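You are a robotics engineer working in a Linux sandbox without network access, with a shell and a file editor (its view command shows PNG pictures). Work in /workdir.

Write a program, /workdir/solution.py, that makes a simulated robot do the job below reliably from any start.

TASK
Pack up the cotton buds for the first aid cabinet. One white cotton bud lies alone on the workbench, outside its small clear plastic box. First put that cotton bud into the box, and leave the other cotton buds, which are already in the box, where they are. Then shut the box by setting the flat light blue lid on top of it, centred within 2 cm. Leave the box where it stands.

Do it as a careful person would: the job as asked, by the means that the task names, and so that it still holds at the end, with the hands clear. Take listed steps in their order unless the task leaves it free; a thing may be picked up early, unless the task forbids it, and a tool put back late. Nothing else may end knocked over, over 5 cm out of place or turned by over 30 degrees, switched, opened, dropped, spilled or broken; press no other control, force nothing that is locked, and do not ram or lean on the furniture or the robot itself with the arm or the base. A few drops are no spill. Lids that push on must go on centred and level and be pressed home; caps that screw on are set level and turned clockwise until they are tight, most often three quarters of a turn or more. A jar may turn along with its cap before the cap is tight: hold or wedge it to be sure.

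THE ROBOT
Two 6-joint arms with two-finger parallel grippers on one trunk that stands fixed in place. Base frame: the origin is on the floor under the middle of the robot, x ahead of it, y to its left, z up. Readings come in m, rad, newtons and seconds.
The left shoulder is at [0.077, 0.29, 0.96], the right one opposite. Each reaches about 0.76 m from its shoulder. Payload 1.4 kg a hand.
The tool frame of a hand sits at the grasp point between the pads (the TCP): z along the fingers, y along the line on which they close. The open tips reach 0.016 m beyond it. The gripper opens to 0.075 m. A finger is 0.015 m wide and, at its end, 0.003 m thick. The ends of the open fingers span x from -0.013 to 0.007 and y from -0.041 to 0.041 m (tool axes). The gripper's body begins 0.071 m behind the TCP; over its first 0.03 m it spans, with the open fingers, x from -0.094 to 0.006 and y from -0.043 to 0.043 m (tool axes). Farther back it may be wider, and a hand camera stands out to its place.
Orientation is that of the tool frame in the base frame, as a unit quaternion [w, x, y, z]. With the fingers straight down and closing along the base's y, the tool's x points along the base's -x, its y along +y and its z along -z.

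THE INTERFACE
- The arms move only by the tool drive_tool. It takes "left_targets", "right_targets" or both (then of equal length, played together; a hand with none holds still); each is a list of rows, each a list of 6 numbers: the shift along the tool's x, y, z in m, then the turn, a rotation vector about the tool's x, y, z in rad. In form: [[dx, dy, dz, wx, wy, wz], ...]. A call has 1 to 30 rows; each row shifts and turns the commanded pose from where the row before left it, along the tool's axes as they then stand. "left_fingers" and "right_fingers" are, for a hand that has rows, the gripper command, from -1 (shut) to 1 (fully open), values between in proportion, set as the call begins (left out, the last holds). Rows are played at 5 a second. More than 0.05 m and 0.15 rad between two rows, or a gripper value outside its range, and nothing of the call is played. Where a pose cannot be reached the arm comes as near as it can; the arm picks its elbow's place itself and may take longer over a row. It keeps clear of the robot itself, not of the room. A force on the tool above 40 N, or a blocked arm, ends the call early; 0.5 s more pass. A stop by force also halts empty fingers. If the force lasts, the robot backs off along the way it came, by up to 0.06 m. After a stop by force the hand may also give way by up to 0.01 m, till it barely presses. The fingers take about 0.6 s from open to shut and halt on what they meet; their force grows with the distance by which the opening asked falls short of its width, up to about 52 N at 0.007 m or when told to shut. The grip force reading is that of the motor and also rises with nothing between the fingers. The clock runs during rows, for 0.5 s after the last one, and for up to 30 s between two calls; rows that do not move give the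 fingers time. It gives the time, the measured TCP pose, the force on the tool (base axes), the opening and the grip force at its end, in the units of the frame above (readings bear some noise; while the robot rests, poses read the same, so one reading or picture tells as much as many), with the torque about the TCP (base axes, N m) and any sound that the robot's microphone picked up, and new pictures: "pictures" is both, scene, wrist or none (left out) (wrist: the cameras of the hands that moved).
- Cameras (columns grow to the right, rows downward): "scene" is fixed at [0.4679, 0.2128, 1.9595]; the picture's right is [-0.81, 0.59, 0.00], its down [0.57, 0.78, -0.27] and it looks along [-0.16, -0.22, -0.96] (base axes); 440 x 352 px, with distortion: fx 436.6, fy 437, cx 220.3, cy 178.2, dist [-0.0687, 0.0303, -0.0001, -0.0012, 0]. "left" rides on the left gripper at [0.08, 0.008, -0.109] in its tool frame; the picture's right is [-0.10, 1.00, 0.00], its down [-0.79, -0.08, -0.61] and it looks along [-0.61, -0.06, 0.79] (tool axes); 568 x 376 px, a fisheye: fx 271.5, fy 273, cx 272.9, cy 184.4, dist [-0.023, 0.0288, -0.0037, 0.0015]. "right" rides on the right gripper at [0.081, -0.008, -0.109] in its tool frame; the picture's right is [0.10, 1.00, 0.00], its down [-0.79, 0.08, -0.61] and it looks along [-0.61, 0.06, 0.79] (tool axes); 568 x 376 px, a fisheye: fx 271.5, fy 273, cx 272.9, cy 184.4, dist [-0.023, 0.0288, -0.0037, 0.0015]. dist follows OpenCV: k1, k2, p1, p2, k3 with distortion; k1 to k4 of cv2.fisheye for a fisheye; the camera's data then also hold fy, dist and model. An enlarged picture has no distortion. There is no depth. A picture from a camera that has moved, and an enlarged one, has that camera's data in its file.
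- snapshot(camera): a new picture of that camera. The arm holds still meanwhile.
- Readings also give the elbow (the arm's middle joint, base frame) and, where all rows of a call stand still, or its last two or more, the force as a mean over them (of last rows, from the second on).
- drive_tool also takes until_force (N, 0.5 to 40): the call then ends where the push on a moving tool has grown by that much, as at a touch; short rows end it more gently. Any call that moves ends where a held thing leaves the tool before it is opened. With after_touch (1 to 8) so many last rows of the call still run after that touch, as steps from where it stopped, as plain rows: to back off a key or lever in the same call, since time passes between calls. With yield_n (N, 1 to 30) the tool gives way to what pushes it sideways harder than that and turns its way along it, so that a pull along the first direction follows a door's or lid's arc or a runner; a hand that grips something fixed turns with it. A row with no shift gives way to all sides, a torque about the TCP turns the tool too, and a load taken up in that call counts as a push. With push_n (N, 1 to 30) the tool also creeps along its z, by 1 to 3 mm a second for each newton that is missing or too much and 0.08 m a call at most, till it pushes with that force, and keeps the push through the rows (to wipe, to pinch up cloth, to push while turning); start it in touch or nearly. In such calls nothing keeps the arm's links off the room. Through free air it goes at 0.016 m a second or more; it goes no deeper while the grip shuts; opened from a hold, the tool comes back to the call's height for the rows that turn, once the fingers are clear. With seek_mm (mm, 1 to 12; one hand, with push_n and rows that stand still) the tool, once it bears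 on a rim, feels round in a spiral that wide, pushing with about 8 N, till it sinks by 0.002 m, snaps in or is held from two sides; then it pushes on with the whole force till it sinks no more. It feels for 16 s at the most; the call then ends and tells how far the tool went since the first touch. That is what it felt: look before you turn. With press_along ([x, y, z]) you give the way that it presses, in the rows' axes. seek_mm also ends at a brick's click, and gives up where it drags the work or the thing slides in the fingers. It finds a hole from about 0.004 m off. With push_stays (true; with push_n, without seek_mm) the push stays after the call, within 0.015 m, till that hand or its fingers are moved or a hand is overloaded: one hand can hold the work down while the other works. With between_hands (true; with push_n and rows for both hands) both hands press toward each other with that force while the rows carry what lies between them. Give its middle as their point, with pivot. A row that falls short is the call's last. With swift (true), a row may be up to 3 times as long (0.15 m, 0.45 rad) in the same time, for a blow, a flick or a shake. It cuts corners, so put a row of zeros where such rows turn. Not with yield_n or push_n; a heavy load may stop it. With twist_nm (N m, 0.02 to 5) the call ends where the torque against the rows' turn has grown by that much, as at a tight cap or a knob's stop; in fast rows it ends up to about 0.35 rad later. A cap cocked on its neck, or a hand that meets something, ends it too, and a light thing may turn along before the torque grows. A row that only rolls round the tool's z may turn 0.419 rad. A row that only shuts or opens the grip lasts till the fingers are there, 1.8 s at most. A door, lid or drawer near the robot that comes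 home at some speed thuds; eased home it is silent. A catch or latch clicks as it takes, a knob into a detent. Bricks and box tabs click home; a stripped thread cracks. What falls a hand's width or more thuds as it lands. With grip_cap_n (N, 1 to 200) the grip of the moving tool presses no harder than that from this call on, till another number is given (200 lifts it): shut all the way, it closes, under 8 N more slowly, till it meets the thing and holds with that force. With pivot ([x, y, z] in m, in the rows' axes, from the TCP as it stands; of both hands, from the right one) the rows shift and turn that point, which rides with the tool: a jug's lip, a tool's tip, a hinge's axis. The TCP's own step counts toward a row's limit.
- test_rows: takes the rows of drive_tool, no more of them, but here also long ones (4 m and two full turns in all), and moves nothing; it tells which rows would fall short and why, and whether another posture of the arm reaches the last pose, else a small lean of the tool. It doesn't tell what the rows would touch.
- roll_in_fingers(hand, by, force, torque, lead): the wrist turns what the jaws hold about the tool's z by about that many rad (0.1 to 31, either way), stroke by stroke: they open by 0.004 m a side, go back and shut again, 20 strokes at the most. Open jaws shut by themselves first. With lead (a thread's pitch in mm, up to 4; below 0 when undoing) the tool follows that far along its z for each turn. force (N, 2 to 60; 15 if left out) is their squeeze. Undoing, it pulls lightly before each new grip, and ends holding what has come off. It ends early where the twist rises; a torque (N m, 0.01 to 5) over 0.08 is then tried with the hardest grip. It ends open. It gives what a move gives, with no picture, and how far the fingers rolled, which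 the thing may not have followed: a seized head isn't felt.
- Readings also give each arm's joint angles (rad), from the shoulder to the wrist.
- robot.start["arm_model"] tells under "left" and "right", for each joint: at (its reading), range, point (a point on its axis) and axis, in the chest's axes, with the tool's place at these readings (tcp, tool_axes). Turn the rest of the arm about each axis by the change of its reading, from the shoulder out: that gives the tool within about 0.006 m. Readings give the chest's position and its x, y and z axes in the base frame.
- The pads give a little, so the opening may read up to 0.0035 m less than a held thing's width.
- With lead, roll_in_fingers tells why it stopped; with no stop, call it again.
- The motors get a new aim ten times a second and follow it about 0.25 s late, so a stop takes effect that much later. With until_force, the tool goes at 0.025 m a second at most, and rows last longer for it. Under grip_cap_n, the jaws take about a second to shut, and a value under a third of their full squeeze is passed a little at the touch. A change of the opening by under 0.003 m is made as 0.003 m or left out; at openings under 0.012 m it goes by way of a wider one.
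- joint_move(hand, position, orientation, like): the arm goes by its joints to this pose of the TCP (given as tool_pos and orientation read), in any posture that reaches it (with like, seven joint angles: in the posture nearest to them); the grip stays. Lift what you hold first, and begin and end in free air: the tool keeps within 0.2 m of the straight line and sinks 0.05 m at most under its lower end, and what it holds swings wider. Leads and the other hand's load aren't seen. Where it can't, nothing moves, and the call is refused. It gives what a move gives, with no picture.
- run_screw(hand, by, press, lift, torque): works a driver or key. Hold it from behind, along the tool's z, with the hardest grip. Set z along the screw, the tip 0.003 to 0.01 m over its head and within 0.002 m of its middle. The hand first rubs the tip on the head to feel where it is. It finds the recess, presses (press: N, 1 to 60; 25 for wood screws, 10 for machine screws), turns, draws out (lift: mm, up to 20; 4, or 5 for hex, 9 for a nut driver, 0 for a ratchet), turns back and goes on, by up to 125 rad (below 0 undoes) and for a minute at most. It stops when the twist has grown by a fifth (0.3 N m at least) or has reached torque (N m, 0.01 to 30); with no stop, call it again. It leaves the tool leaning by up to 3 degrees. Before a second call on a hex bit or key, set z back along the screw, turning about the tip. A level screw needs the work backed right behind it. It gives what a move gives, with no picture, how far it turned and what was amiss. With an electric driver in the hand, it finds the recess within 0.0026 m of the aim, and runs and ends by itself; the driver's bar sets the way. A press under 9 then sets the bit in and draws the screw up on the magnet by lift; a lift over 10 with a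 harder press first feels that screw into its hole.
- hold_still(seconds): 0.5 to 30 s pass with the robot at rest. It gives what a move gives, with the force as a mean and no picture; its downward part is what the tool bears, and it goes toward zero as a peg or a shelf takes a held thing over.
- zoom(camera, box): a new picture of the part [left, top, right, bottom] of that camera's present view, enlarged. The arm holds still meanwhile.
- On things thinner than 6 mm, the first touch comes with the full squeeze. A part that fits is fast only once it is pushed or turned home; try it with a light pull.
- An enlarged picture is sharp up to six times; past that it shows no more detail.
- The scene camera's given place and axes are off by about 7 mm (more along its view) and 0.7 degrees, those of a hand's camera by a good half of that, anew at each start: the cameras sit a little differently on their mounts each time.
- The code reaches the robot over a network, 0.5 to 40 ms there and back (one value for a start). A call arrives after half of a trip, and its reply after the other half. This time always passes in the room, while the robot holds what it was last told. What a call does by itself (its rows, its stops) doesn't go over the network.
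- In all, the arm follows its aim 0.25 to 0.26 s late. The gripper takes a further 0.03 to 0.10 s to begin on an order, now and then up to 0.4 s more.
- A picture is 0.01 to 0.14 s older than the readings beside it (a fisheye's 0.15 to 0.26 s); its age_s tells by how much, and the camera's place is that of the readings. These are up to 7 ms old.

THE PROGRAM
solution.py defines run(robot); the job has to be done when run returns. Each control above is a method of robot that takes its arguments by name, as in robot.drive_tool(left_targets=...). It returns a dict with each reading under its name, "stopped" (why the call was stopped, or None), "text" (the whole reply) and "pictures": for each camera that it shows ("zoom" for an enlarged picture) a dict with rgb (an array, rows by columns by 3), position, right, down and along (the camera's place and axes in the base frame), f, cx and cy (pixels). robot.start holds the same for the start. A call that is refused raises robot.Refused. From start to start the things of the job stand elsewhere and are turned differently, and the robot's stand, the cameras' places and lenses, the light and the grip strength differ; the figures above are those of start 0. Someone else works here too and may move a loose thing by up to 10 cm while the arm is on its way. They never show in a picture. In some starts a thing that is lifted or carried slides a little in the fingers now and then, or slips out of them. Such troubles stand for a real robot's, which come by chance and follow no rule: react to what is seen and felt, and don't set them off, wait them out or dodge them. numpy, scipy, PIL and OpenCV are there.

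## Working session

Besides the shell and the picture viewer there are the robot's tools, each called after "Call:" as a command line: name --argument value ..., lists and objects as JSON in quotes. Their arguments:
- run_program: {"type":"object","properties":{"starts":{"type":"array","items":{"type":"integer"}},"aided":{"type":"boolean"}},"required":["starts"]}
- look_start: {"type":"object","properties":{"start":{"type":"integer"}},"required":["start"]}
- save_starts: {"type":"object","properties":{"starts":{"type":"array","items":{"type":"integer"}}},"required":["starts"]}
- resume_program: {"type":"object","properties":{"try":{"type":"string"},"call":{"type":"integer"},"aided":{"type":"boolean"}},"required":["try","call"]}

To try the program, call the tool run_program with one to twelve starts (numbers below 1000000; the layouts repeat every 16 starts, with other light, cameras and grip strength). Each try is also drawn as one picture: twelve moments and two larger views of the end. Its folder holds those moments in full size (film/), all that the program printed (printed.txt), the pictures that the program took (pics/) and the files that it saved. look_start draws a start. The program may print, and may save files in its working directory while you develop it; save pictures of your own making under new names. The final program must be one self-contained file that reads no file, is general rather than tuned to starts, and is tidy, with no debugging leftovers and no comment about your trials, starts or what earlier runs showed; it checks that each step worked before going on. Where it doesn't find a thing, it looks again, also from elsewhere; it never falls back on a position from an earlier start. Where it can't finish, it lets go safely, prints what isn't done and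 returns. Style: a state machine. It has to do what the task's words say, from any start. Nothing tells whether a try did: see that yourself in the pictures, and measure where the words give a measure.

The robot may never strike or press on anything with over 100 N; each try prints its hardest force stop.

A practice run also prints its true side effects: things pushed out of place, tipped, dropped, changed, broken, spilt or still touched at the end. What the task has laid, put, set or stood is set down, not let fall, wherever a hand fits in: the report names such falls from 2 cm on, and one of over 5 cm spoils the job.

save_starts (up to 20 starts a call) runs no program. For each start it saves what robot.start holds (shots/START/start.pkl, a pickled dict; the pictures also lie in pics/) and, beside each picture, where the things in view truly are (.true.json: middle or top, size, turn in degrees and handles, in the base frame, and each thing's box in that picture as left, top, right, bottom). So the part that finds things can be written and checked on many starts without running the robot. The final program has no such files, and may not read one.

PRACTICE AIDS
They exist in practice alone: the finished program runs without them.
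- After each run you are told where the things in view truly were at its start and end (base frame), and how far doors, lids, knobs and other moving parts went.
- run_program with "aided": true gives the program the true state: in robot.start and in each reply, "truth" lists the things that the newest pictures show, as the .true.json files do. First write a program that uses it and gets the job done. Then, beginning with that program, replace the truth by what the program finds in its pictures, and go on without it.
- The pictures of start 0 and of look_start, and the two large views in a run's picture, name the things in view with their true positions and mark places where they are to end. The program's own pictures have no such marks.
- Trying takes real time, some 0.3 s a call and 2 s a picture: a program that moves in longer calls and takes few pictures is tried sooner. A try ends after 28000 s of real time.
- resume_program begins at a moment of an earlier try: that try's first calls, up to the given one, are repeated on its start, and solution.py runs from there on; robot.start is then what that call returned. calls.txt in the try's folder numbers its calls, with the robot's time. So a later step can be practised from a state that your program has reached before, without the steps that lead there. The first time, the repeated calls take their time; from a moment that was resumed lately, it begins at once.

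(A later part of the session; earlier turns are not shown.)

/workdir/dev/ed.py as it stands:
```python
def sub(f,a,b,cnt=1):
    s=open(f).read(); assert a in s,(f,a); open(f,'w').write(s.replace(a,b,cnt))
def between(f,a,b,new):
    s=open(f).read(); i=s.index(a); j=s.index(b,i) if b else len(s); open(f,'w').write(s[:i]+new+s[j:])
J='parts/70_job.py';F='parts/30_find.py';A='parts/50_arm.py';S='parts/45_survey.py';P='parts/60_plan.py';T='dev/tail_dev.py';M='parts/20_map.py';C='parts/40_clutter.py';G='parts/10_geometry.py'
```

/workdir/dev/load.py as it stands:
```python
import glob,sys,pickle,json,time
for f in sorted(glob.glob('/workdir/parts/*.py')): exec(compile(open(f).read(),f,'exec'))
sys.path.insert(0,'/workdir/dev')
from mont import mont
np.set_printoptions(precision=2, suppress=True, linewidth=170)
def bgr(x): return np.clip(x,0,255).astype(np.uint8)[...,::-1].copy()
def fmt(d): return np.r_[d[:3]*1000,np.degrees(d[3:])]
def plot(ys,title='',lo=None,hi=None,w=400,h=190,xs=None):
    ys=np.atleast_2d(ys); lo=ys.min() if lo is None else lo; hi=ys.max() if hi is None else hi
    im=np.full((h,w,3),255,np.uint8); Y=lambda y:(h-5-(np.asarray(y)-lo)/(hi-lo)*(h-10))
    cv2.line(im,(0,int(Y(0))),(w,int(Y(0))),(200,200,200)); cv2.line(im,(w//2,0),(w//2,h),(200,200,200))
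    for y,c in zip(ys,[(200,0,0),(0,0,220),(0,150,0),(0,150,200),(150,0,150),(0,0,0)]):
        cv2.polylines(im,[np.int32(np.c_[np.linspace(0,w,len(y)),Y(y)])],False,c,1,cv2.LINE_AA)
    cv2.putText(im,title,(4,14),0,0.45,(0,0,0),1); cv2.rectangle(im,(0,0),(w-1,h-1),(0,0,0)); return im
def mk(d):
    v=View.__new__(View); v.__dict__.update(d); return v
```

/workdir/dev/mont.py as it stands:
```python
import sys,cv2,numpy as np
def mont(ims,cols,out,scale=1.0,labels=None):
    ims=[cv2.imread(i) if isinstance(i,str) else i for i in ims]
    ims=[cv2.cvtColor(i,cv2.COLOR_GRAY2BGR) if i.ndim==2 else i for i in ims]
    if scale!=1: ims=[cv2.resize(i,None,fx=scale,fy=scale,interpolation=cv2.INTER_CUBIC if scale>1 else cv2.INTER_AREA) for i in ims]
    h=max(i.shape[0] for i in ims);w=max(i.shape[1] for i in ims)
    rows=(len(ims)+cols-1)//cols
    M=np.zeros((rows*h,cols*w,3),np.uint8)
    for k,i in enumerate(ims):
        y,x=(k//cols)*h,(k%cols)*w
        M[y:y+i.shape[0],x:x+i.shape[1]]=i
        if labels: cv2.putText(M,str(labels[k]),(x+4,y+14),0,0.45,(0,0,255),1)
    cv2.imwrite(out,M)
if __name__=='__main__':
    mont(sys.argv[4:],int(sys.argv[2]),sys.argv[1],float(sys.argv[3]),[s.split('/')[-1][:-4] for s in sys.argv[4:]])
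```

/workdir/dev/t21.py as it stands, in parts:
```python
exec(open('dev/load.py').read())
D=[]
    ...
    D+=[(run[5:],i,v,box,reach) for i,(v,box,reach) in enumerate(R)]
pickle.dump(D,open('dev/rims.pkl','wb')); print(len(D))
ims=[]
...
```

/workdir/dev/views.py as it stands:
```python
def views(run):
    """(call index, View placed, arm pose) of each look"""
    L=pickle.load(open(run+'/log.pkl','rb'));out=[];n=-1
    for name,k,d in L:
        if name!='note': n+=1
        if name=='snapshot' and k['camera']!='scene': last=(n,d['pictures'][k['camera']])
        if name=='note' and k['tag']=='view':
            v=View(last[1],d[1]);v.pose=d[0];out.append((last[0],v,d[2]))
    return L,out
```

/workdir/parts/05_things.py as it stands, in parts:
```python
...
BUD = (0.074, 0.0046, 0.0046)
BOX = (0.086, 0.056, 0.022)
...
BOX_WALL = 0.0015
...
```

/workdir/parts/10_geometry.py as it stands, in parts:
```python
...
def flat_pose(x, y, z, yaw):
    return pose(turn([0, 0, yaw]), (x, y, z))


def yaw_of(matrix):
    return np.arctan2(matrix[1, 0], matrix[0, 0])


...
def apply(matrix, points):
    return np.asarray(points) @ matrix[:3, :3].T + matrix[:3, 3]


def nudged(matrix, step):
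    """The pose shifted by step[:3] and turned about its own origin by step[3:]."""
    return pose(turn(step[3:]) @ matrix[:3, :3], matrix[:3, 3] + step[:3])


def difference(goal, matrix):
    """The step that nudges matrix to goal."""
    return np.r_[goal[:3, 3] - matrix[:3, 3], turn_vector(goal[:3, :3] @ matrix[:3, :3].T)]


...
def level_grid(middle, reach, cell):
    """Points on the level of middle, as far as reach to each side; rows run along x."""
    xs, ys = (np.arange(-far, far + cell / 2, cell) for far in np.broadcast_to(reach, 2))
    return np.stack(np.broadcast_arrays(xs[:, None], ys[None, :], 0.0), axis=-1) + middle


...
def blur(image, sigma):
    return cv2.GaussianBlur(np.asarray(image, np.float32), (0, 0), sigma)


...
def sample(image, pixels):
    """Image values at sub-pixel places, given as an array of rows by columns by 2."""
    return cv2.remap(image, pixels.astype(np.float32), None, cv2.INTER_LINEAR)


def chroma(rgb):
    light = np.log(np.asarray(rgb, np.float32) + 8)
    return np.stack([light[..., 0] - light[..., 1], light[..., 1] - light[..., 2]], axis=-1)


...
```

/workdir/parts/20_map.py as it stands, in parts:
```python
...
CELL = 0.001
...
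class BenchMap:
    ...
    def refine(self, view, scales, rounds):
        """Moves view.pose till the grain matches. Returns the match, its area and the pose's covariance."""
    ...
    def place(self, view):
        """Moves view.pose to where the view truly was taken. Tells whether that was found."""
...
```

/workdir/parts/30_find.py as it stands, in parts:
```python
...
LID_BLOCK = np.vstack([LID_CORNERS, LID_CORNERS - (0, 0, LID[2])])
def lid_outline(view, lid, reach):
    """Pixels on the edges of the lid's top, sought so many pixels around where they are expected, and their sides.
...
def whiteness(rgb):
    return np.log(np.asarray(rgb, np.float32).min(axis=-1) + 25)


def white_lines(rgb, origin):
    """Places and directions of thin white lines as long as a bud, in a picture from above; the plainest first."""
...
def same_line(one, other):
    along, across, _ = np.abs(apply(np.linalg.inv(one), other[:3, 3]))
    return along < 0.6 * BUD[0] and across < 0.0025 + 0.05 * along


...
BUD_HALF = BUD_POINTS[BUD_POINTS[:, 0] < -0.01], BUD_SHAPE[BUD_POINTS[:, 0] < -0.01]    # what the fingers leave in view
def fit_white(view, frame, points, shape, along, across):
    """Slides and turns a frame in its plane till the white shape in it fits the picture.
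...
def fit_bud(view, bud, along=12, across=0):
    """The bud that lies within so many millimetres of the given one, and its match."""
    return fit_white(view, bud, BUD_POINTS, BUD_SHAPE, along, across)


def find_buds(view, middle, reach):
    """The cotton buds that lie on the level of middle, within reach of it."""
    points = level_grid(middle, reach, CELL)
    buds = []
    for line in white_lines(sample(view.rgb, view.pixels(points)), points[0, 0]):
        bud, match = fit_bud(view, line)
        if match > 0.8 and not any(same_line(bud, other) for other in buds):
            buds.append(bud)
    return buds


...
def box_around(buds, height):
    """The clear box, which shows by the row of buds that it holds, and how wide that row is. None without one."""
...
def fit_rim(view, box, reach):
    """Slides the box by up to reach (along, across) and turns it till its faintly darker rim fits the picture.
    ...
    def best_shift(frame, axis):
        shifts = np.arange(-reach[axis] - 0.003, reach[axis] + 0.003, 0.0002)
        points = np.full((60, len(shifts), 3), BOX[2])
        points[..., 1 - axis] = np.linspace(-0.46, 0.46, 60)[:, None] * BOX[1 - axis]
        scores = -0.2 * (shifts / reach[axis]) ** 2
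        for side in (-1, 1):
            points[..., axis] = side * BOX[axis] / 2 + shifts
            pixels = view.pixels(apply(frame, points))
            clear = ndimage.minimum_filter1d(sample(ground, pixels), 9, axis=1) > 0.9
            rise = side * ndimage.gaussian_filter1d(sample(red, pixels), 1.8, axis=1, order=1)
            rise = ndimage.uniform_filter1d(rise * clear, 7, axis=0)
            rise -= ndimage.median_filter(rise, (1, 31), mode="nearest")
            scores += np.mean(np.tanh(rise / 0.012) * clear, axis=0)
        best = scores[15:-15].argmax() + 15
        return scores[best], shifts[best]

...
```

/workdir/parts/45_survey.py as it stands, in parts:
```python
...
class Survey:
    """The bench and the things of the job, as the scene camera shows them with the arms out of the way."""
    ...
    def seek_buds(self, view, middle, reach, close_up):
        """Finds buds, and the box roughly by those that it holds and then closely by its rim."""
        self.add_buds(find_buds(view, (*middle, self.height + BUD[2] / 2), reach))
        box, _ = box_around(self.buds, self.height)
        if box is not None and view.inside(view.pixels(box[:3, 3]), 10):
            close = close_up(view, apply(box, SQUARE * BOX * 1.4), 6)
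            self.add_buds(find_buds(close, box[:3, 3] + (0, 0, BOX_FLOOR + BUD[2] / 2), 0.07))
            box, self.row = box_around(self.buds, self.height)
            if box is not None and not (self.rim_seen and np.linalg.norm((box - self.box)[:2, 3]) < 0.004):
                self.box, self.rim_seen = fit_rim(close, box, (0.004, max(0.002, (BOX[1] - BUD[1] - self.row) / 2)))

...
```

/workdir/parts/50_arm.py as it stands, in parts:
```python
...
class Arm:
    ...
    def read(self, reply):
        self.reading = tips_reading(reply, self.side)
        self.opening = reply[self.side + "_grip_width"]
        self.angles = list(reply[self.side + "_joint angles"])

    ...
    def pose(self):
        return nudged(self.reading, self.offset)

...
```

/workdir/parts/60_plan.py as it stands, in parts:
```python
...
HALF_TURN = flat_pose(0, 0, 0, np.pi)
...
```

View /tmp/a.png

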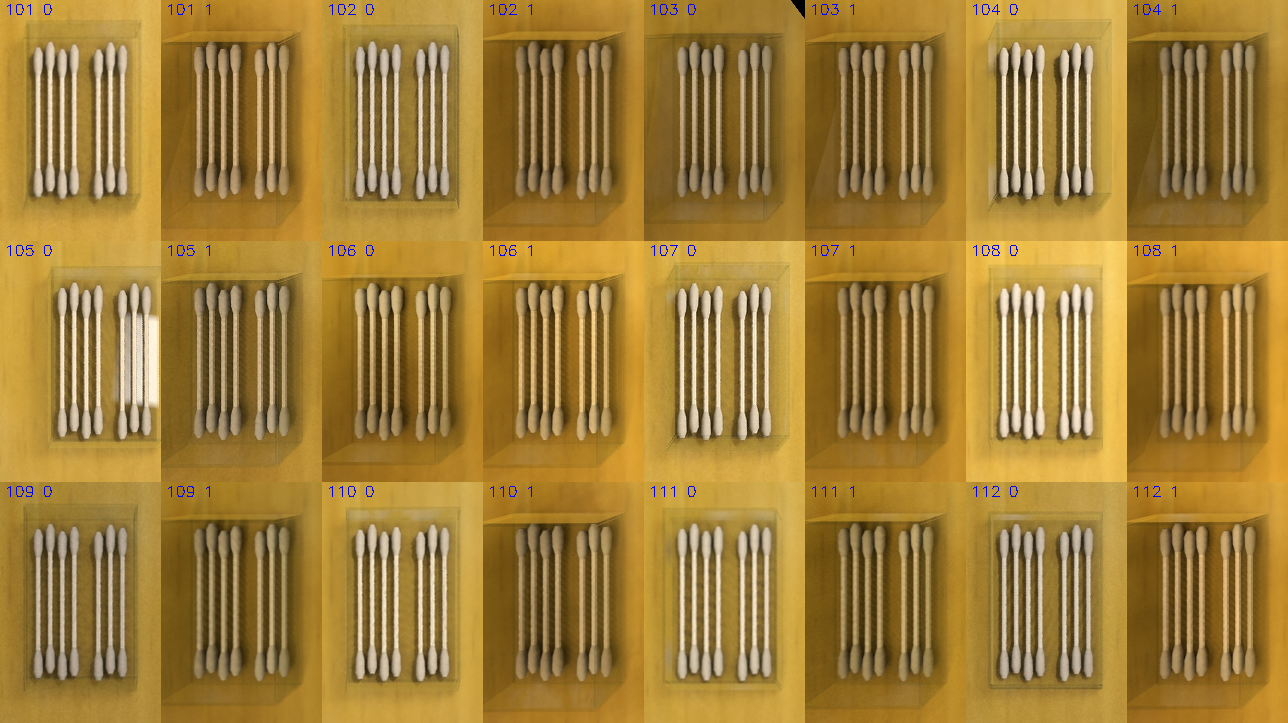

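```bash
cd /workdir && cat > dev/t22.py <<'EOF'
exec(open('dev/load.py').read())
D=pickle.load(open('dev/rims.pkl','rb'))
def profiles(view,frame,axis,reach=0.005):
    red = np.log(view.rgb[..., 0] + 8)
    ground = ((chroma(blur(view.rgb, 1.0))[..., 1] > 0.4) & (view.rgb[..., 1] > 30)).astype(np.float32)
    shifts = np.arange(-reach - 0.003, reach + 0.003, 0.0002)
    points = np.full((60, len(shifts), 3), BOX[2])
    points[..., 1 - axis] = np.linspace(-0.46, 0.46, 60)[:, None] * BOX[1 - axis]
    out=[]
    for side in (-1, 1):
        points[..., axis] = side * BOX[axis] / 2 + shifts
        pixels = view.pixels(apply(frame, points))
        clear = ndimage.minimum_filter1d(sample(ground, pixels), 9, axis=1) > 0.9
        rise = side * ndimage.gaussian_filter1d(sample(red, pixels), 1.8, axis=1, order=1)
        rise = ndimage.uniform_filter1d(rise * clear, 7, axis=0)
        rise -= ndimage.median_filter(rise, (1, 31), mode="nearest")
        out.append(np.mean(np.tanh(rise / 0.012) * clear, axis=0)[15:-15])
    return out
ims=[]
for name,i,v,box,reach in D:
    v=mk(v)
    ims.append(plot(profiles(v,box,1),name[4:].replace('start','')+' %d %s'%(i,'hand' if v.pose[2,3]<1.5 else ''),-0.5,1,w=170,h=120))
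while len(ims)%8: ims.append(ims[0]*0)
cv2.imwrite('/tmp/a.png',np.vstack([np.hstack(ims[i:i+8]) for i in range(0,len(ims),8)]))
EOF
python dev/t22.py
```

```text
(no output)
```

View /tmp/a.png

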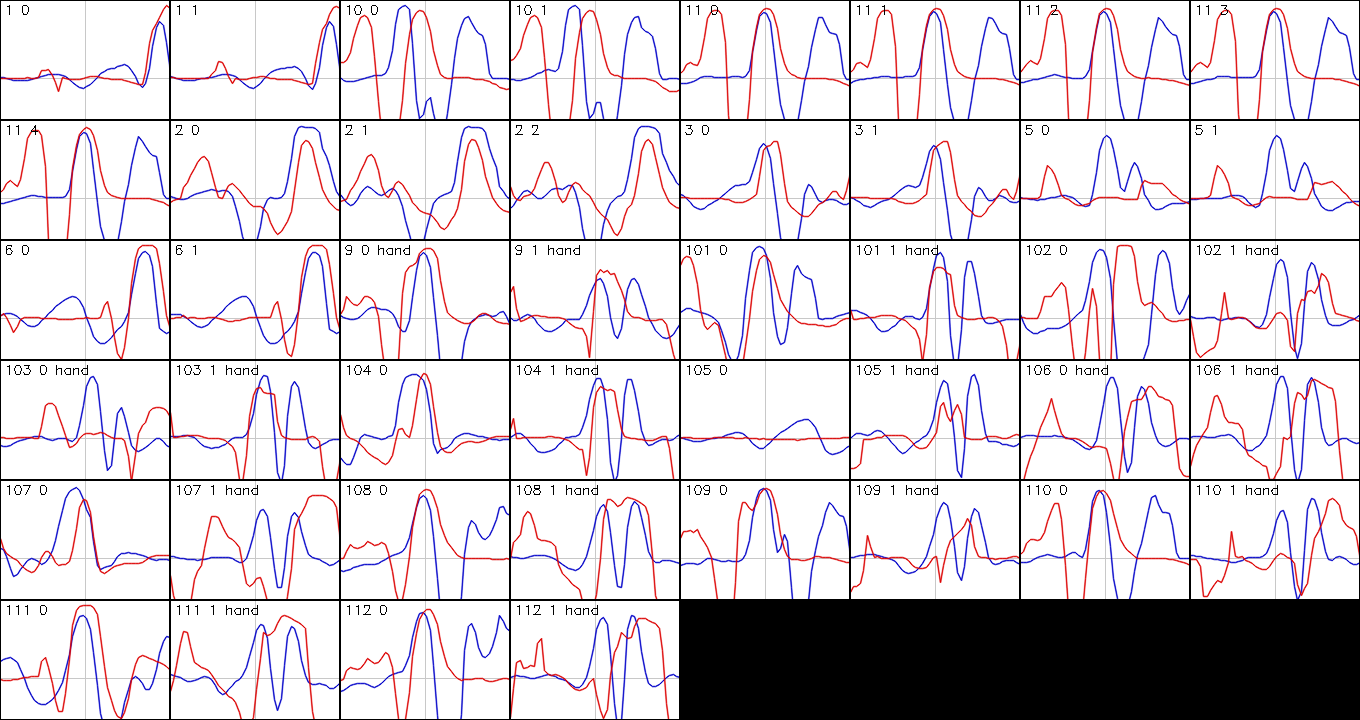

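```bash
cd /workdir && cat > dev/t23.py <<'EOF'
exec(open('dev/load.py').read())
D=pickle.load(open('dev/rims.pkl','rb'))
def heads(view,bud):
    white=whiteness(view.rgb)
    def at(x0,x1,y):
        return sample(white,view.pixels(apply(bud,np.linspace((x0,y,0),(x1,y,0),12))[None]))[0].mean()
    out=[]
    for e in (-1,1):
        flank=lambda a,b:np.mean([at(e*a,e*b,y) for y in (-0.0017,0.0017)])
        c=at(e*.008,e*.02,0)-np.mean([at(e*.008,e*.02,y) for y in (-0.003,0.003)])
        out.append((flank(.027,.033)-flank(.008,.02))/max(c,0.05))
    return out
R=[]
for name,i,v,box,reach in D:
    v=mk(v)
    points = level_grid(box[:3,3]+(0,0,0.0043), 0.07, CELL)
    c=[]
    for line in white_lines(sample(v.rgb, v.pixels(points)), points[0, 0]):
        bud, match = fit_bud(v, line)
        if match>0.55 and not any(same_line(bud,o[0]) for o in c):
            hv=[fit_white(v,b,*BUD_HALF,0,0)[1] for b in (bud,bud@HALF_TURN)]
            c.append((bud,match,hv,heads(v,bud)))
    R.append(c)
    ys=np.array([apply(np.linalg.inv(box),b[0][:3,3])[1]*1e3 for b in c]);o=np.argsort(ys)
    if i==0 or name[:3]=='015': print(name[9:],i,' '.join('%.0f:%.2f/%.2f/%.1f,%.1f'%(ys[k],c[k][1],max(c[k][2]),*c[k][3]) for k in o if c[k][1]<0.9 or min(c[k][3])<0.3),'| rest head>=%.2f'%min([max(b[3]) for b in c if b[1]>=0.9] or [9]))
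pickle.dump(R,open('dev/cands.pkl','wb'))
EOF
python dev/t23.py
```

```text
1 0 -25:0.80/0.83/-0.1,-0.0 | rest head>=0.69
10 0  | rest head>=0.69
11 0  | rest head>=0.74
2 0 -18:0.89/0.93/0.7,0.7 -12:0.84/0.95/0.8,0.8 -6:0.88/0.93/0.7,0.7 0:0.81/0.97/0.6,0.7 12:0.83/0.93/0.6,0.7 18:0.80/0.95/0.7,0.7 24:0.77/0.97/0.6,0.7 | rest head>=9.00
3 0 -29:0.63/0.74/-0.1,-0.1 | rest head>=0.68
5 0  | rest head>=0.64
6 0 -25:0.84/0.85/-0.1,-0.1 | rest head>=0.69
9 0  | rest head>=0.70
101 0  | rest head>=0.63
101 1  | rest head>=0.57
102 0  | rest head>=0.85
102 1 -9:0.90/0.94/0.5,0.4 | rest head>=0.38
103 0  | rest head>=0.52
103 1  | rest head>=0.50
104 0  | rest head>=0.68
104 1  | rest head>=0.38
105 0 21:0.66/0.77/0.7,1.0 | rest head>=0.70
105 1  | rest head>=0.46
106 0 -15:0.88/0.94/0.6,0.5 -9:0.89/0.93/0.6,0.5 | rest head>=0.51
106 1 -15:0.88/0.93/0.6,0.5 | rest head>=0.48
107 0  | rest head>=0.70
107 1 -9:0.89/0.94/0.4,0.4 | rest head>=0.38
108 0  | rest head>=0.71
108 1 -21:0.91/0.95/0.4,0.3 | rest head>=0.37
109 0  | rest head>=0.71
109 1  | rest head>=0.40
110 0  | rest head>=0.70
110 1 -15:0.89/0.93/0.4,0.5 -9:0.88/0.92/0.5,0.5 | rest head>=0.41
111 0 -28:0.65/0.77/0.9,1.6 | rest head>=0.67
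111 1  | rest head>=0.38
112 0 -27:0.56/0.51/-0.0,0.0 | rest head>=0.71
112 1 -15:0.86/0.94/0.5,0.5 | rest head>=0.41
```

```bash
cd /workdir && python - <<'EOF'
exec(open('dev/ed.py').read())
sub(F,'''def find_buds(view, middle, reach):''','''def has_heads(view, bud):
    """Whether a white line thickens at its ends, which a gleam on an edge does not."""
    x, y = np.meshgrid(np.linspace(-0.033, 0.033, 67), (0, -0.0017, 0.0017, -0.003, 0.003))
    white = sample(whiteness(view.rgb), view.pixels(apply(bud, np.stack([x, y, 0 * x], axis=-1))))
    stick, heads = (white[:, part].mean(axis=1) for part in (np.abs(x[0]) < 0.02, np.abs(x[0]) > 0.027))
    return (heads - stick)[1:3].mean() > 0.15 * (stick[0] - stick[3:].mean())


def find_buds(view, middle, reach):''')
sub(F,"if match > 0.8 and not any(same_line(bud, other) for other in buds):","if match > 0.74 and has_heads(view, bud) and not any(same_line(bud, other) for other in buds):")
sub(F,'''            scores += np.mean(np.tanh(rise / 0.012) * clear, axis=0)
''','''            edge = np.mean(np.tanh(rise / 0.012) * clear, axis=0)
            scores += edge - 0.5 * np.roll(edge, -side * round(BOX_WALL / 0.0002 + 1)).clip(0)    # not the wall's inner edge
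''')
sub(S,"(0.004, max(0.002, (BOX[1] - BUD[1] - self.row) / 2))","(0.004, max(0.004, (BOX[1] - BUD[1] - self.row) / 2))")
EOF
cat > dev/t24.py <<'EOF'
exec(open('dev/load.py').read())
D=pickle.load(open('dev/rims.pkl','rb'))
for name,i,v,box,reach in D:
    v=mk(v)
    b=find_buds(v,box[:3,3]+(0,0,0.0043),0.07)
    box2,row=box_around(b,box[2,3])
    f,ok=fit_rim(v,box2,(0.004, max(0.004, (BOX[1] - BUD[1] - row) / 2)))
    d=np.linalg.inv(box2)@f
    print(name[9:],i,'H' if v.pose[2,3]<1.5 else ' ',len(b),'%.1f'%(row*1e3),int(ok),'%.1f %.1f %.1f'%(d[0,3]*1e3,d[1,3]*1e3,np.degrees(yaw_of(d))),end=' | ' if i%2==0 else '\n')
EOF
python dev/t24.py
```

```text
1 0   7 42.2 1 0.4 0.2 -0.0 | 1 1   8 42.2 1 0.2 0.2 -0.0
10 0   7 42.3 1 0.2 -0.9 -0.0 | 10 1   8 42.3 1 0.4 -0.9 -0.0
11 0   7 42.1 1 0.2 -0.1 -0.3 | 11 1   7 42.1 1 0.2 -0.1 -0.3
11 2   8 42.1 1 0.4 -0.1 -0.3 | 11 3   8 42.1 1 0.4 -0.1 -0.3
11 4   8 42.1 1 0.4 -0.1 -0.3 | 2 0   7 42.1 1 -1.4 -0.2 -0.0 | 2 1   7 42.1 1 -1.4 -0.2 -0.0
2 2   8 42.1 1 -1.2 -0.2 -0.0 | 3 0   7 42.1 1 0.0 -0.0 -0.0 | 3 1   8 42.1 1 0.0 -0.0 -0.0
5 0   7 42.1 1 0.4 -0.1 -0.0 | 5 1   8 42.1 1 0.2 -0.1 -0.3
6 0   7 42.2 1 0.2 -0.0 -0.3 | 6 1   8 42.3 1 0.2 -0.2 -0.3
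9 0 H 7 42.5 1 0.0 -0.1 -0.0 | 9 1 H 8 42.5 1 -0.2 0.2 -0.0
101 0   7 42.3 1 0.4 -0.2 -0.0 | 101 1 H 7 42.5 1 -0.6 0.1 0.3
102 0   7 42.3 1 0.4 3.0 -0.0 | 102 1 H 7 42.6 1 -0.4 2.4 -0.3
103 0 H 7 42.3 1 -0.8 0.2 -0.0 | 103 1 H 7 42.3 1 -0.4 0.3 -0.0
104 0   7 42.4 1 0.6 -0.3 0.3 | 104 1 H 7 42.6 1 -0.4 0.2 -0.0
105 0   4 18.1 1 -0.2 11.9 -0.0 | 105 1 H 7 42.5 1 -0.6 0.4 -0.0
106 0 H 7 42.7 1 -0.0 2.4 -0.0 | 106 1 H 7 42.7 1 -0.4 2.1 0.3
107 0   7 42.3 1 0.4 -0.4 -0.0 | 107 1 H 7 42.6 1 -0.4 3.2 -0.3
108 0   7 42.1 1 0.2 -0.0 -0.0 | 108 1 H 7 42.4 1 -0.6 2.5 -0.0
109 0   7 42.2 1 0.2 -0.2 -0.0 | 109 1 H 7 42.4 1 -0.6 0.7 -0.3
110 0   7 42.3 1 0.2 -0.4 -0.0 | 110 1 H 7 42.7 1 -0.6 0.3 -0.0
111 0   7 42.2 1 -0.0 -0.2 -0.0 | 111 1 H 7 42.5 1 -0.6 2.1 -0.0
112 0   7 42.1 1 0.8 -0.0 -0.0 | 112 1 H 7 42.5 1 -0.6 2.3 -0.3
```

```bash
cd /workdir && grep "REL\|rim\|==" runs/014_start2/out.txt | cut -c1-170 | sed 's/  */ /g' | tail -32; sed -n '/== pick_lid/,/== hook_lid/p' runs/014_start11/out.txt | cut -c1-170 | sed 's/  */ /g' | head -90
```

```text
[19 12s] == pick_bud
[30 28s] == recover
[30 28s] == survey
[44 34s] rim True [-1.4 2.75 -0. ] [ 431.52 -114.18 90.19]
[44 34s] == look_around
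[48 40s] == decide
[48 40s] == pick_bud
[65 65s] == lay_bud
[71 72s] REL bud me [-3.1 -0.79 28.36] true [-3. 0. 29.] bias [-0.1 -0.79 -0.64] tilt 1 box [0.43, -0.12, 0.791] -90.0 0
[79 81s] REL bud me [-5.03 1.98 27.52] true [-5. 3. 28.] bias [-0.03 -1.02 -0.48] tilt 1 box [0.43, -0.12, 0.791] -90.0 0
[83 85s] REL bud me [-2.21 -0.8 31.43] true [-3. 0. 32.] bias [ 0.79 -0.8 -0.57] tilt 0 box [0.43, -0.12, 0.791] -90.0 0
[86 88s] REL bud me [-3.16 1.05 15.63] true [-3. 2. 16.] bias [-0.16 -0.95 -0.37] tilt 0 box [0.43, -0.12, 0.791] -90.0 0
[92 94s] REL bud me [-3.15 -0.16 11.35] true [-3. 1. 11.] bias [-0.15 -1.16 0.35] tilt 0 box [0.43, -0.12, 0.791] -90.0 0
[93 97s] == survey
[107 104s] rim True [-1.6 2.94 -0. ] [ 431.49 -114.12 90.14]
[107 104s] == look_around
[111 109s] == decide
[111 109s] == pick_lid
[128 134s] == carry_lid
[129 139s] == hook_lid
[131 140s] REL lid me [ 7.79 3.39 41.26] true [ 8. 3. 41.] bias [-0.21 0.39 0.26] tilt 2 box [0.43, -0.12, 0.791] -90.0 0
[135 146s] REL lid me [-4.98 2.83 39.26] true [-4. 2. 39.] bias [-0.98 0.83 0.26] tilt 10 box [0.43, -0.12, 0.791] -90.0 0
[139 150s] REL lid me [-4.5 4.18 30.43] true [-4. 4. 31.] bias [-0.5 0.18 -0.57] tilt 10 box [0.43, -0.12, 0.791] -90.0 0
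[139 150s] == shut_lid
[142 153s] REL lid me [-2.35 0.39 28.89] true [-2. 0. 29.] bias [-0.35 0.39 -0.11] tilt 10 box [0.43, -0.12, 0.791] -90.0 0
[145 156s] REL lid me [-0.26 -0.72 29.12] true [-1. 0. 29.] bias [ 0.74 -0.72 0.12] tilt 10 box [0.431, -0.121, 0.791] -90.0 0
[148 160s] REL lid me [ 2.18 -4. 25.28] true [-1. 0. 25.] bias [ 3.18 -4. 0.28] tilt 1 box [0.433, -0.124, 0.792] -91.0 2
[151 162s] REL lid me [ 5.16 -5.07 19.88] true [ 1. -1. 20.] bias [ 4.16 -4.07 -0.12] tilt 0 box [0.434, -0.125, 0.791] -90.0 0
[151 162s] == release_lid
[155 167s] == survey
[168 174s] == decide
[168 174s] == report
[76 65s] == pick_lid
[76 65s] grip left yaw -1 -> -91 lean 35 slide 24 cpu 0.8
[76 65s] way [ 0. -50. 0. 0. 0. 0.]
[79 73s] look 0.67 off [ -3.61 9.46 -10.92 3.11 -0.57 -1.89] d [-2.35 -0.51 5.39 0.02 1.87 0.12] z 93.3 w 0.0749
[79 73s] lid [562.78 6.19 775.76 -0.5 4.95 -1.72] d [ 5.76 -0.45 -0.66 -0.47 4.95 -0.99] [0.57 0.27 1. 1. ]
[80 75s] STOPPED None
[80 75s] TROUBLE the left arm stopped short: out of reach
[80 75s] == recover
[80 75s] == survey
[81 76s] STOPPED None
[81 76s] TROUBLE the left arm stopped short: out of reach
[81 76s] == recover
[81 76s] == survey
[82 77s] way [ 50. -100. 0. 0. 0. 0.]
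[86 82s] lid [557.02 6.63 776.38 0. -0. -0.71] d [ 1.02 -1.37 -7.24 0. -0. -0.71] [1. 1. 1. 1.]
[94 82s] rim True [ 0.4 -0.06 -0.34] [ 425.04 -110.78 88.98]
[94 82s] h 0.7692248617427521 lid [557.02 6.63 776.38 0. -0. -0.71] box [ 425.04 -110.78 769.22 0. 0. 88.98] row 42.1 boxed [21.1, 15.1, 9.1, 3.1
[94 82s] == decide
[94 82s] == pick_lid
[94 82s] grip left yaw -1 -> -91 lean 35 slide 24 cpu 0.8
[94 82s] way [ 50. -100. 0. 0. 0. 0.]
[97 90s] look 0.65 off [ -3.39 9.15 -11.05 3.16 -0.6 -1.79] d [ 0.22 -0.31 -0.13 0.04 -0.03 0.1 ] z 87.5 w 0.0749
[97 90s] lid [560.5 6.16 775.89 0.28 2.46 -0.74] d [ 3.47 -0.48 -0.49 0.29 2.45 -0.03] [1. 0.27 1. 1. ]
[100 93s] look 0.71 off [ -5.04 7.27 -11.44 2.94 -0.5 -2.33] d [-1.65 -1.88 -0.39 -0.21 0.1 -0.53] z 31.1 w 0.0749
[100 93s] lid [561.57 6.61 775.79 0.39 2.25 -0.39] d [ 1.07 0.45 -0.1 0.12 -0.21 0.35] [1. 1. 0.57 1. ]
[101 95s] glide [ 3.09 2.94 -18.65 0.56 0.59 0.71] err [ 2.32 -1.34 5.54 -0.29 -0.62 -0.03]
[102 97s] glide [-2.32 1.34 -5.54 0.29 0.62 0.03] err [-1.75 0.58 -1.09 0.21 0.31 0.02]
[103 98s] glide [ 1.75 -0.58 1.09 -0.21 -0.31 -0.02] err [-2.18 0.89 -6. 0.24 0.42 -0.09]
[104 100s] glide [ 2.18 -0.89 6. -0.24 -0.42 0.09] err [ 0.15 -0.91 2.12 -0.16 -0.04 0.02]
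[105 101s] glide [ -0.15 0.91 -15.12 0.16 0.04 -0.02] err [-1.85 1.02 3.11 0.35 0.31 -0.06]
[106 103s] glide [ 1.85 -1.02 -3.11 -0.35 -0.31 0.06] err [ 1.88 -0.44 3.04 -0.25 -0.51 -0.14]
[107 104s] glide [-1.88 0.44 -3.04 0.25 0.51 0.14] err [ 1.68 -0.51 3.13 -0.17 -0.15 0.02]
[110 108s] look 0.72 off [ -4.77 7.51 -12.05 3. -0.34 -2.31] d [ 0.27 0.25 -0.61 0.05 0.16 0.02] z 1.7 w 0.0594
[110 108s] lid [555.85 5.04 776.77 -0.01 0.1 -1.32] d [-5.98 0.19 1.5 -0.49 -2.3 -0.95] [0.87 1. 1. 0.97]
[110 108s] lid-goal [-118.13 128.72 -15.66 -0.09 0.07 89.7 ]
[111 111s] glide [ 0. 0. 38.33 0. 0. 0. ] err [ 0.37 -0.16 4.79 -0.23 -0.25 -0.07]
[113 111s] look 0.75 off [ -5.48 9.09 -11.86 3.07 -0.59 -2.07] d [-0.71 1.58 0.19 0.07 -0.25 0.24] z 45.4 w 0.0594
[113 111s] lid [555.41 5.66 820.23 -0.07 -0.39 -1.12] d [-0.06 -0.02 0.05 0.1 0.01 0.04] [0.87 1. 0.97 0.93]
[113 111s] lid-goal [-118.74 128.27 27.8 0.25 -0.35 89.9 ]
[113 111s] == carry_lid
[113 111s] way [-50. 100. 0. 0. 0. 0.]
[114 115s] STOPPED stopped in row 7 (left hand): the held thing left the tool; the commanded pose is now the measured one
[114 115s] TROUBLE the left arm stopped short: stopped in row 7 (left hand): the held thing left the tool; the commanded pose is now the measured one
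[114 115s] == recover
[115 117s] == survey
[116 119s] way [0. 0. 0. 0. 0. 0.]
[120 123s] lid [488.96 38.13 774.62 -0. -0. 155.56] d [ 0.2 -2.09 -9. 0. -0. -0.47] [1. 1. 1. 1.]
[128 123s] rim True [ 0.4 -0.05 -0. ] [ 425.02 -110.83 89.33]
[128 123s] h 0.7692248617427521 lid [488.96 38.13 774.62 -0. -0. 155.56] box [ 425.02 -110.83 769.22 0. 0. 89.33] row 42.1 boxed [21.1, 15.1, 9.1, 3
[128 123s] == decide
[128 123s] == pick_lid
[128 123s] grip left yaw -24 -> -91 lean 35 slide 0 cpu 1.3
[128 123s] way [0. 0. 0. 0. 0. 0.]
[131 131s] look 0.73 off [ -1.94 12.13 -10.38 2.96 -0.89 -1.73] d [ 3.54 3.04 1.48 -0.11 -0.3 0.34] z 82.0 w 0.0746
[131 131s] lid [488.77 39.02 776.54 -0.04 -0.26 -24.54] d [-0.18 0.89 1.92 -0.09 -0.24 -0.1 ] [1. 1. 1. 1.]
[134 134s] look 0.77 off [ -1.58 12.06 -11.06 3.01 -0.99 -1.67] d [ 0.36 -0.07 -0.68 0.05 -0.1 0.06] z 27.8 w 0.0746
[134 134s] lid [488.86 38.88 776.52 -0.11 -0.16 -24.54] d [ 0.09 -0.14 -0.03 -0.05 0.11 -0. ] [1. 1. 1. 1.]
[135 136s] glide [ 2.04 -1.63 -13.66 -0.03 -0.16 -0.31] err [-1.6 1.55 -3.35 0.12 0.37 0.19]
[136 138s] glide [ 1.6 -1.55 3.35 -0.12 -0.37 -0.19] err [-0.44 0.62 -0.13 0.02 0.14 -0.07]
[137 139s] glide [ 0.44 -0.62 -12.87 -0.02 -0.14 0.07] err [-0.53 0.24 1.16 0.09 0.12 0.07]
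[140 143s] look 0.80 off [ -2. 11.74 -11.38 3.02 -0.84 -1.77] d [-0.42 -0.32 -0.32 0.01 0.15 -0.1 ] z 2.0 w 0.0594
[140 143s] lid [488.6 37.94 776.75 -0.02 -0.42 -24.62] d [ 0.15 -0.6 0.55 0.02 -0.42 0.01] [0.93 1. 0.83 0.9 ]
[140 143s] lid-goal [-149.5 61.84 -15.67 0.29 -0.32 66.04]
[141 146s] glide [ 0. 0. 37.96 0. 0. 0. ] err [-1.14 -0.09 -1.36 0.03 0.14 0.02]
[143 146s] look 0.76 off [ -1.43 12.38 -11.46 3.11 -0.91 -1.83] d [ 0.57 0.64 -0.08 0.09 -0.07 -0.06] z 38.7 w 0.0594
[143 146s] lid [487.81 38.6 813.38 0.07 -0.15 -24.71] d [-0.23 0.12 0.01 0.02 0.17 -0.04] [0.93 1. 0.7 1. ]
[143 146s] lid-goal [-150.15 61.05 20.95 0.16 -0.06 65.96]
[143 146s] == carry_lid
[143 146s] way [ 0. 50. 0. 0. 0. 0.]
[144 150s] == hook_lid
```

```bash
cd /workdir && python - <<'EOF'
exec(open('dev/ed.py').read())
sub(F,'''            edge = np.mean(np.tanh(rise / 0.012) * clear, axis=0)
            scores += edge - 0.5 * np.roll(edge, -side * round(BOX_WALL / 0.0002 + 1)).clip(0)    # not the wall's inner edge
''','''            scores += np.mean(np.tanh(rise / 0.012) * clear, axis=0)
''')
EOF
cat > dev/t25.py <<'EOF'
exec(open('dev/load.py').read()); exec(open('dev/views.py').read())
L,V=views('runs/014_start11'); V={c:v for c,v,_ in V}
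lid=flat_pose(0.55702,0.00663,0.77638,np.radians(-0.71))
ims=[]
for c in (79,100):
    v=V[c]; px,side=lid_outline(v,lid,12)
    cor=v.pixels(apply(lid,LID_BLOCK)); lo=np.maximum(cor.min(0).astype(int)-50,0); hi=cor.max(0).astype(int)+50
    k=3 if c==79 else 2
    im=cv2.resize(bgr(v.rgb)[lo[1]:hi[1],lo[0]:hi[0]],None,fx=k,fy=k,interpolation=cv2.INTER_CUBIC)
    for p in px: cv2.circle(im,tuple(np.int32((p-lo+.5)*k)),1,(0,0,255),-1)
    for p in cor: cv2.circle(im,tuple(np.int32((p-lo+.5)*k)),3,(0,255,0),1)
    ims.append(im)
h=max(i.shape[0] for i in ims)
cv2.imwrite('/tmp/a.png',np.hstack([np.pad(i,((0,h-i.shape[0]),(0,0),(0,0))) for i in ims]))
n=-1
for name,k,d in L:
    if name!='note': n+=1
    if n in (114,) and name=='drive_tool': print(d['text'][:900])
EOF
python dev/t25.py
```

```text
time: 114.8
left_tool_pos: [0.4938, 0.0207, 0.8356]
left_orientation: [0.276, 0.256, 0.921, -0.104]
left_wrist_force: [-3.0, 2.4, 0.5]
left_moment: [-0.02, 0.02, -0.04]
left_grip_width: 0.0238
left_grip_force: 0.0
left_joint angles: [0.557, 0.689, 0.0, 1.55, 0.305, 1.527, 0.026]
left_elbow: [0.2201, 0.201, 1.1639]
right_tool_pos: [0.2712, -0.4702, 1.0159]
right_orientation: [0.149, 0.0, 0.989, -0.001]
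right_wrist_force: [0.3, -0.1, -0.9]
right_moment: [0.01, -0.02, -0.01]
right_grip_width: 0.0749
right_grip_force: 0.1
right_joint angles: [-0.695, -0.079, 0.0, 1.744, 1.244, 1.382, -0.672]
right_elbow: [0.059, -0.3, 1.2231]
left joints allow a turn about the tool's z of: [2.094, -2.094]
chest position: [-0.0001, 0.0, 0.9599]
chest axes: [[1.0, 0.0, 0.0], [0.0, 1.0, 0.0], [0.0, 0.0, 1.0]]
stopped in row 7 (left hand): the held thing left the tool; the commanded pose is now the measured one
```

View /tmp/a.png

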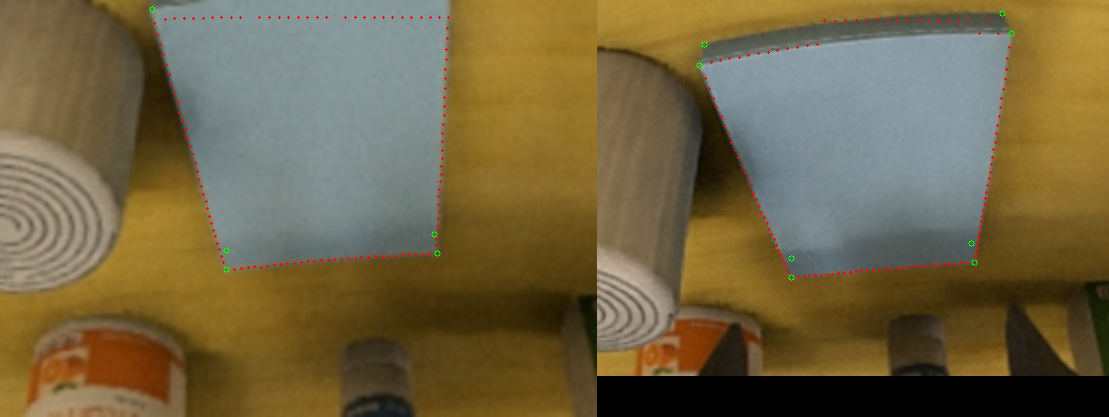

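```bash
cd /workdir && python - <<'EOF'
import pickle
L=pickle.load(open('runs/014_start11/log.pkl','rb'));n=-1
for name,k,d in L:
    if name!='note': n+=1
    if n in (77,80,81,82) and name=='drive_tool': print(n,len(k['left_targets']),d['left_tool_pos'],d['left_joint angles'],d['text'].split('chest axes')[1][55:600])
print(L[0][2]['arm_model']['left']['range'])
EOF
for s in 3 9; do grep "look 0.[45]" runs/014_start$s/out.txt | cut -c1-170 | sed 's/  */ /g'; done
```

```text
77 17 [0.5566, -0.0031, 0.8892] [0.585, 1.005, 0.0, 0.745, 0.873, 1.838, 0.553] 
80 6 [0.5853, -0.0043, 0.8321] [0.552, 1.328, 0.0, 0.33, 0.988, 1.799, 0.522] 
81 6 [0.5836, -0.0029, 0.8369] [0.55, 1.332, 0.0, 0.302, 1.018, 1.794, 0.52] 
82 6 [0.5605, 0.0006, 0.8757] [0.564, 1.122, 0.0, 0.555, 0.995, 1.791, 0.527] 
[[-2.58309, 3.01942], [-1.53589, 2.05949], [0.0, 0.0], [0.03491, 3.05433], [-1.53589, 1.53589], [0.03491, 3.10669], [-2.05949, 2.05949]]
[20 12s] look 0.52 off [-13.05 13.3 -15.43 1.59 3.9 -1.16] d [-13.05 13.3 -15.43 1.59 3.9 -1.16] z 67.4 w 0.075
[71 77s] look 0.55 off [-11.63 18.17 -22.54 3.25 3.75 -1.48] d [-4.07 -4.2 0.93 -1.08 1.04 -0.21] z 84.6 w 0.075
[83 93s] look 0.59 off [-12.24 17.38 -23.22 3.42 4.12 -1.17] d [-0.41 -0.56 -0.25 0.22 0.24 0.31] z 33.7 w 0.0592
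[86 98s] look 0.55 off [ -5.08 21.29 -24.44 3.43 4.53 -1.13] d [ 7.15 3.92 -1.22 0.01 0.41 0.04] z 42.0 w 0.0592
[17 12s] look 0.54 off [-9.16 17.66 -1.36 -0.42 -1.73 0.38] d [-9.16 17.66 -1.36 -0.42 -1.73 0.38] z 139.1 w 0.0751
[22 19s] look 0.57 off [-11.55 27.04 0.53 0.65 -0.68 -0. ] d [-11.55 27.04 0.53 0.65 -0.68 -0. ] z 140.0 w 0.0751
[85 86s] look 0.55 off [-8.61 17.99 0.27 -0.88 -1.35 0.14] d [ 0.55 0.33 1.63 -0.46 0.38 -0.24] z 142.3 w 0.0751
[88 88s] look 0.59 off [-8.53 17.61 -0.91 -0.73 -1.57 0.11] d [ 0.07 -0.38 -1.18 0.15 -0.23 -0.03] z 140.2 w 0.0751
[94 100s] look 0.52 off [-8.66 22.16 -5.01 0.98 -0.37 -0.16] d [ 0.89 0.03 4.62 -0.19 0.12 0.16] z 90.1 w 0.0745
[112 124s] look 0.56 off [-10. 21.85 -9.63 1.26 -0.81 0.02] d [-2.38 -1.79 -0.21 0.12 -0.14 -0.23] z 35.9 w 0.0592
[115 126s] look 0.59 off [-9.42 21.96 -9.43 1.13 -0.42 -0.02] d [ 0.57 0.11 0.2 -0.12 0.39 -0.04] z 38.4 w 0.0592
[118 130s] look 0.59 off [-9.68 22.08 -9.67 1.08 -0.55 -0.08] d [-0.26 0.12 -0.24 -0.05 -0.13 -0.06] z 28.8 w 0.0592
[121 132s] look 0.59 off [-9.76 21.83 -9.66 1.17 -0.66 -0.17] d [-0.08 -0.25 0.01 0.09 -0.11 -0.09] z 27.3 w 0.0592
[124 135s] look 0.58 off [-9.36 22.2 -9.57 1.24 -0.41 -0.07] d [0.4 0.37 0.09 0.07 0.25 0.1 ] z 28.5 w 0.0592
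```

```bash
cd /workdir && python - <<'EOF'
import pickle
L=pickle.load(open('runs/014_start11/log.pkl','rb'));n=-1
for name,k,d in L:
    if name!='note': n+=1
    if n in (80,81) and name=='drive_tool': print(n,[l for l in d['text'].splitlines() if 'reach' in l or ':' not in l], d['stopped'])
EOF
cat > dev/t26.py <<'EOF'
# how well are right and wrong placements of hand views told apart?
exec(open('dev/load.py').read()); exec(open('dev/views.py').read())
def bench_of(L):
    calls=[(n,k,d) for n,k,d in L if n in('snapshot','zoom') and k['camera']=='scene']
    class R:
        i=0
        def snapshot(s,**k): s.i+=1; return calls[s.i-1][2]
        zoom=snapshot
    Survey.seek_buds=lambda *a:None
    return Survey(R(),None).bench
rng=np.random.default_rng(0)
for run in sys.argv[1:]:
    L,V=views(run); b=bench_of(L)
    for c,v,_ in V[:3]:
        true=v.pose; b.place(v); m0=b.last[0]; true=v.pose; res=[]
        for t in range(8):
            a=rng.uniform(0,6.3); d=rng.uniform(0.012,0.04)
            v.pose=nudged(true,np.r_[d*np.cos(a),d*np.sin(a),rng.normal()*0.008,rng.normal(size=3)*0.04])
            b.refine(v,(2.0,7.0),25); m=b.refine(v,(1.0,4.0),12)[0]
            e=np.linalg.norm(difference(v.pose,true)[:3])*1e3
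            res.append('%.2f@%.0f'%(m,e))
        print(run[5:],c,'%.2f'%m0,' '.join(res))
EOF
python dev/t26.py runs/014_start3 runs/014_start9 runs/014_start1
```

```text
80 ['left hand out of reach, approached as far as the arm can: row 5 (row 5: the arm is stretched; short by 0.008 m and 0.017 rad)'] None
81 ['left hand out of reach, approached as far as the arm can: row 1 (row 1: the arm is stretched; short by 0.007 m and 0.0 rad)'] None
014_start3 20 0.53 0.52@0 0.11@32 0.53@0 0.23@25 0.10@28 0.13@50 0.13@39 0.10@57
014_start3 23 0.61 0.13@50 0.61@0 0.28@17 0.10@26 0.13@31 0.61@0 0.61@0 0.13@42
014_start3 27 0.62 0.12@14 0.24@26 0.13@17 0.14@20 0.14@31 0.14@28 0.32@20 0.14@22
014_start9 17 0.54 0.13@54 0.14@62 0.10@68 0.54@0 0.17@36 0.12@86 0.13@37 0.54@0
014_start9 22 0.57 0.57@0 0.57@0 0.12@43 0.13@48 0.06@48 0.10@86 0.15@40 0.11@30
014_start9 25 0.60 0.13@36 0.24@39 0.60@0 0.19@50 0.60@0 0.15@48 0.16@8 0.35@26
014_start1 21 0.69 0.69@0 0.15@8 0.26@72 0.69@0 0.32@30 0.69@0 0.17@20 0.69@0
014_start1 24 0.67 0.66@0 0.13@52 0.09@25 0.15@18 0.13@33 0.14@17 0.14@55 0.13@39
014_start1 28 0.62 0.13@32 0.14@36 0.16@26 0.14@23 0.17@47 0.21@21 0.15@64 0.19@37
```

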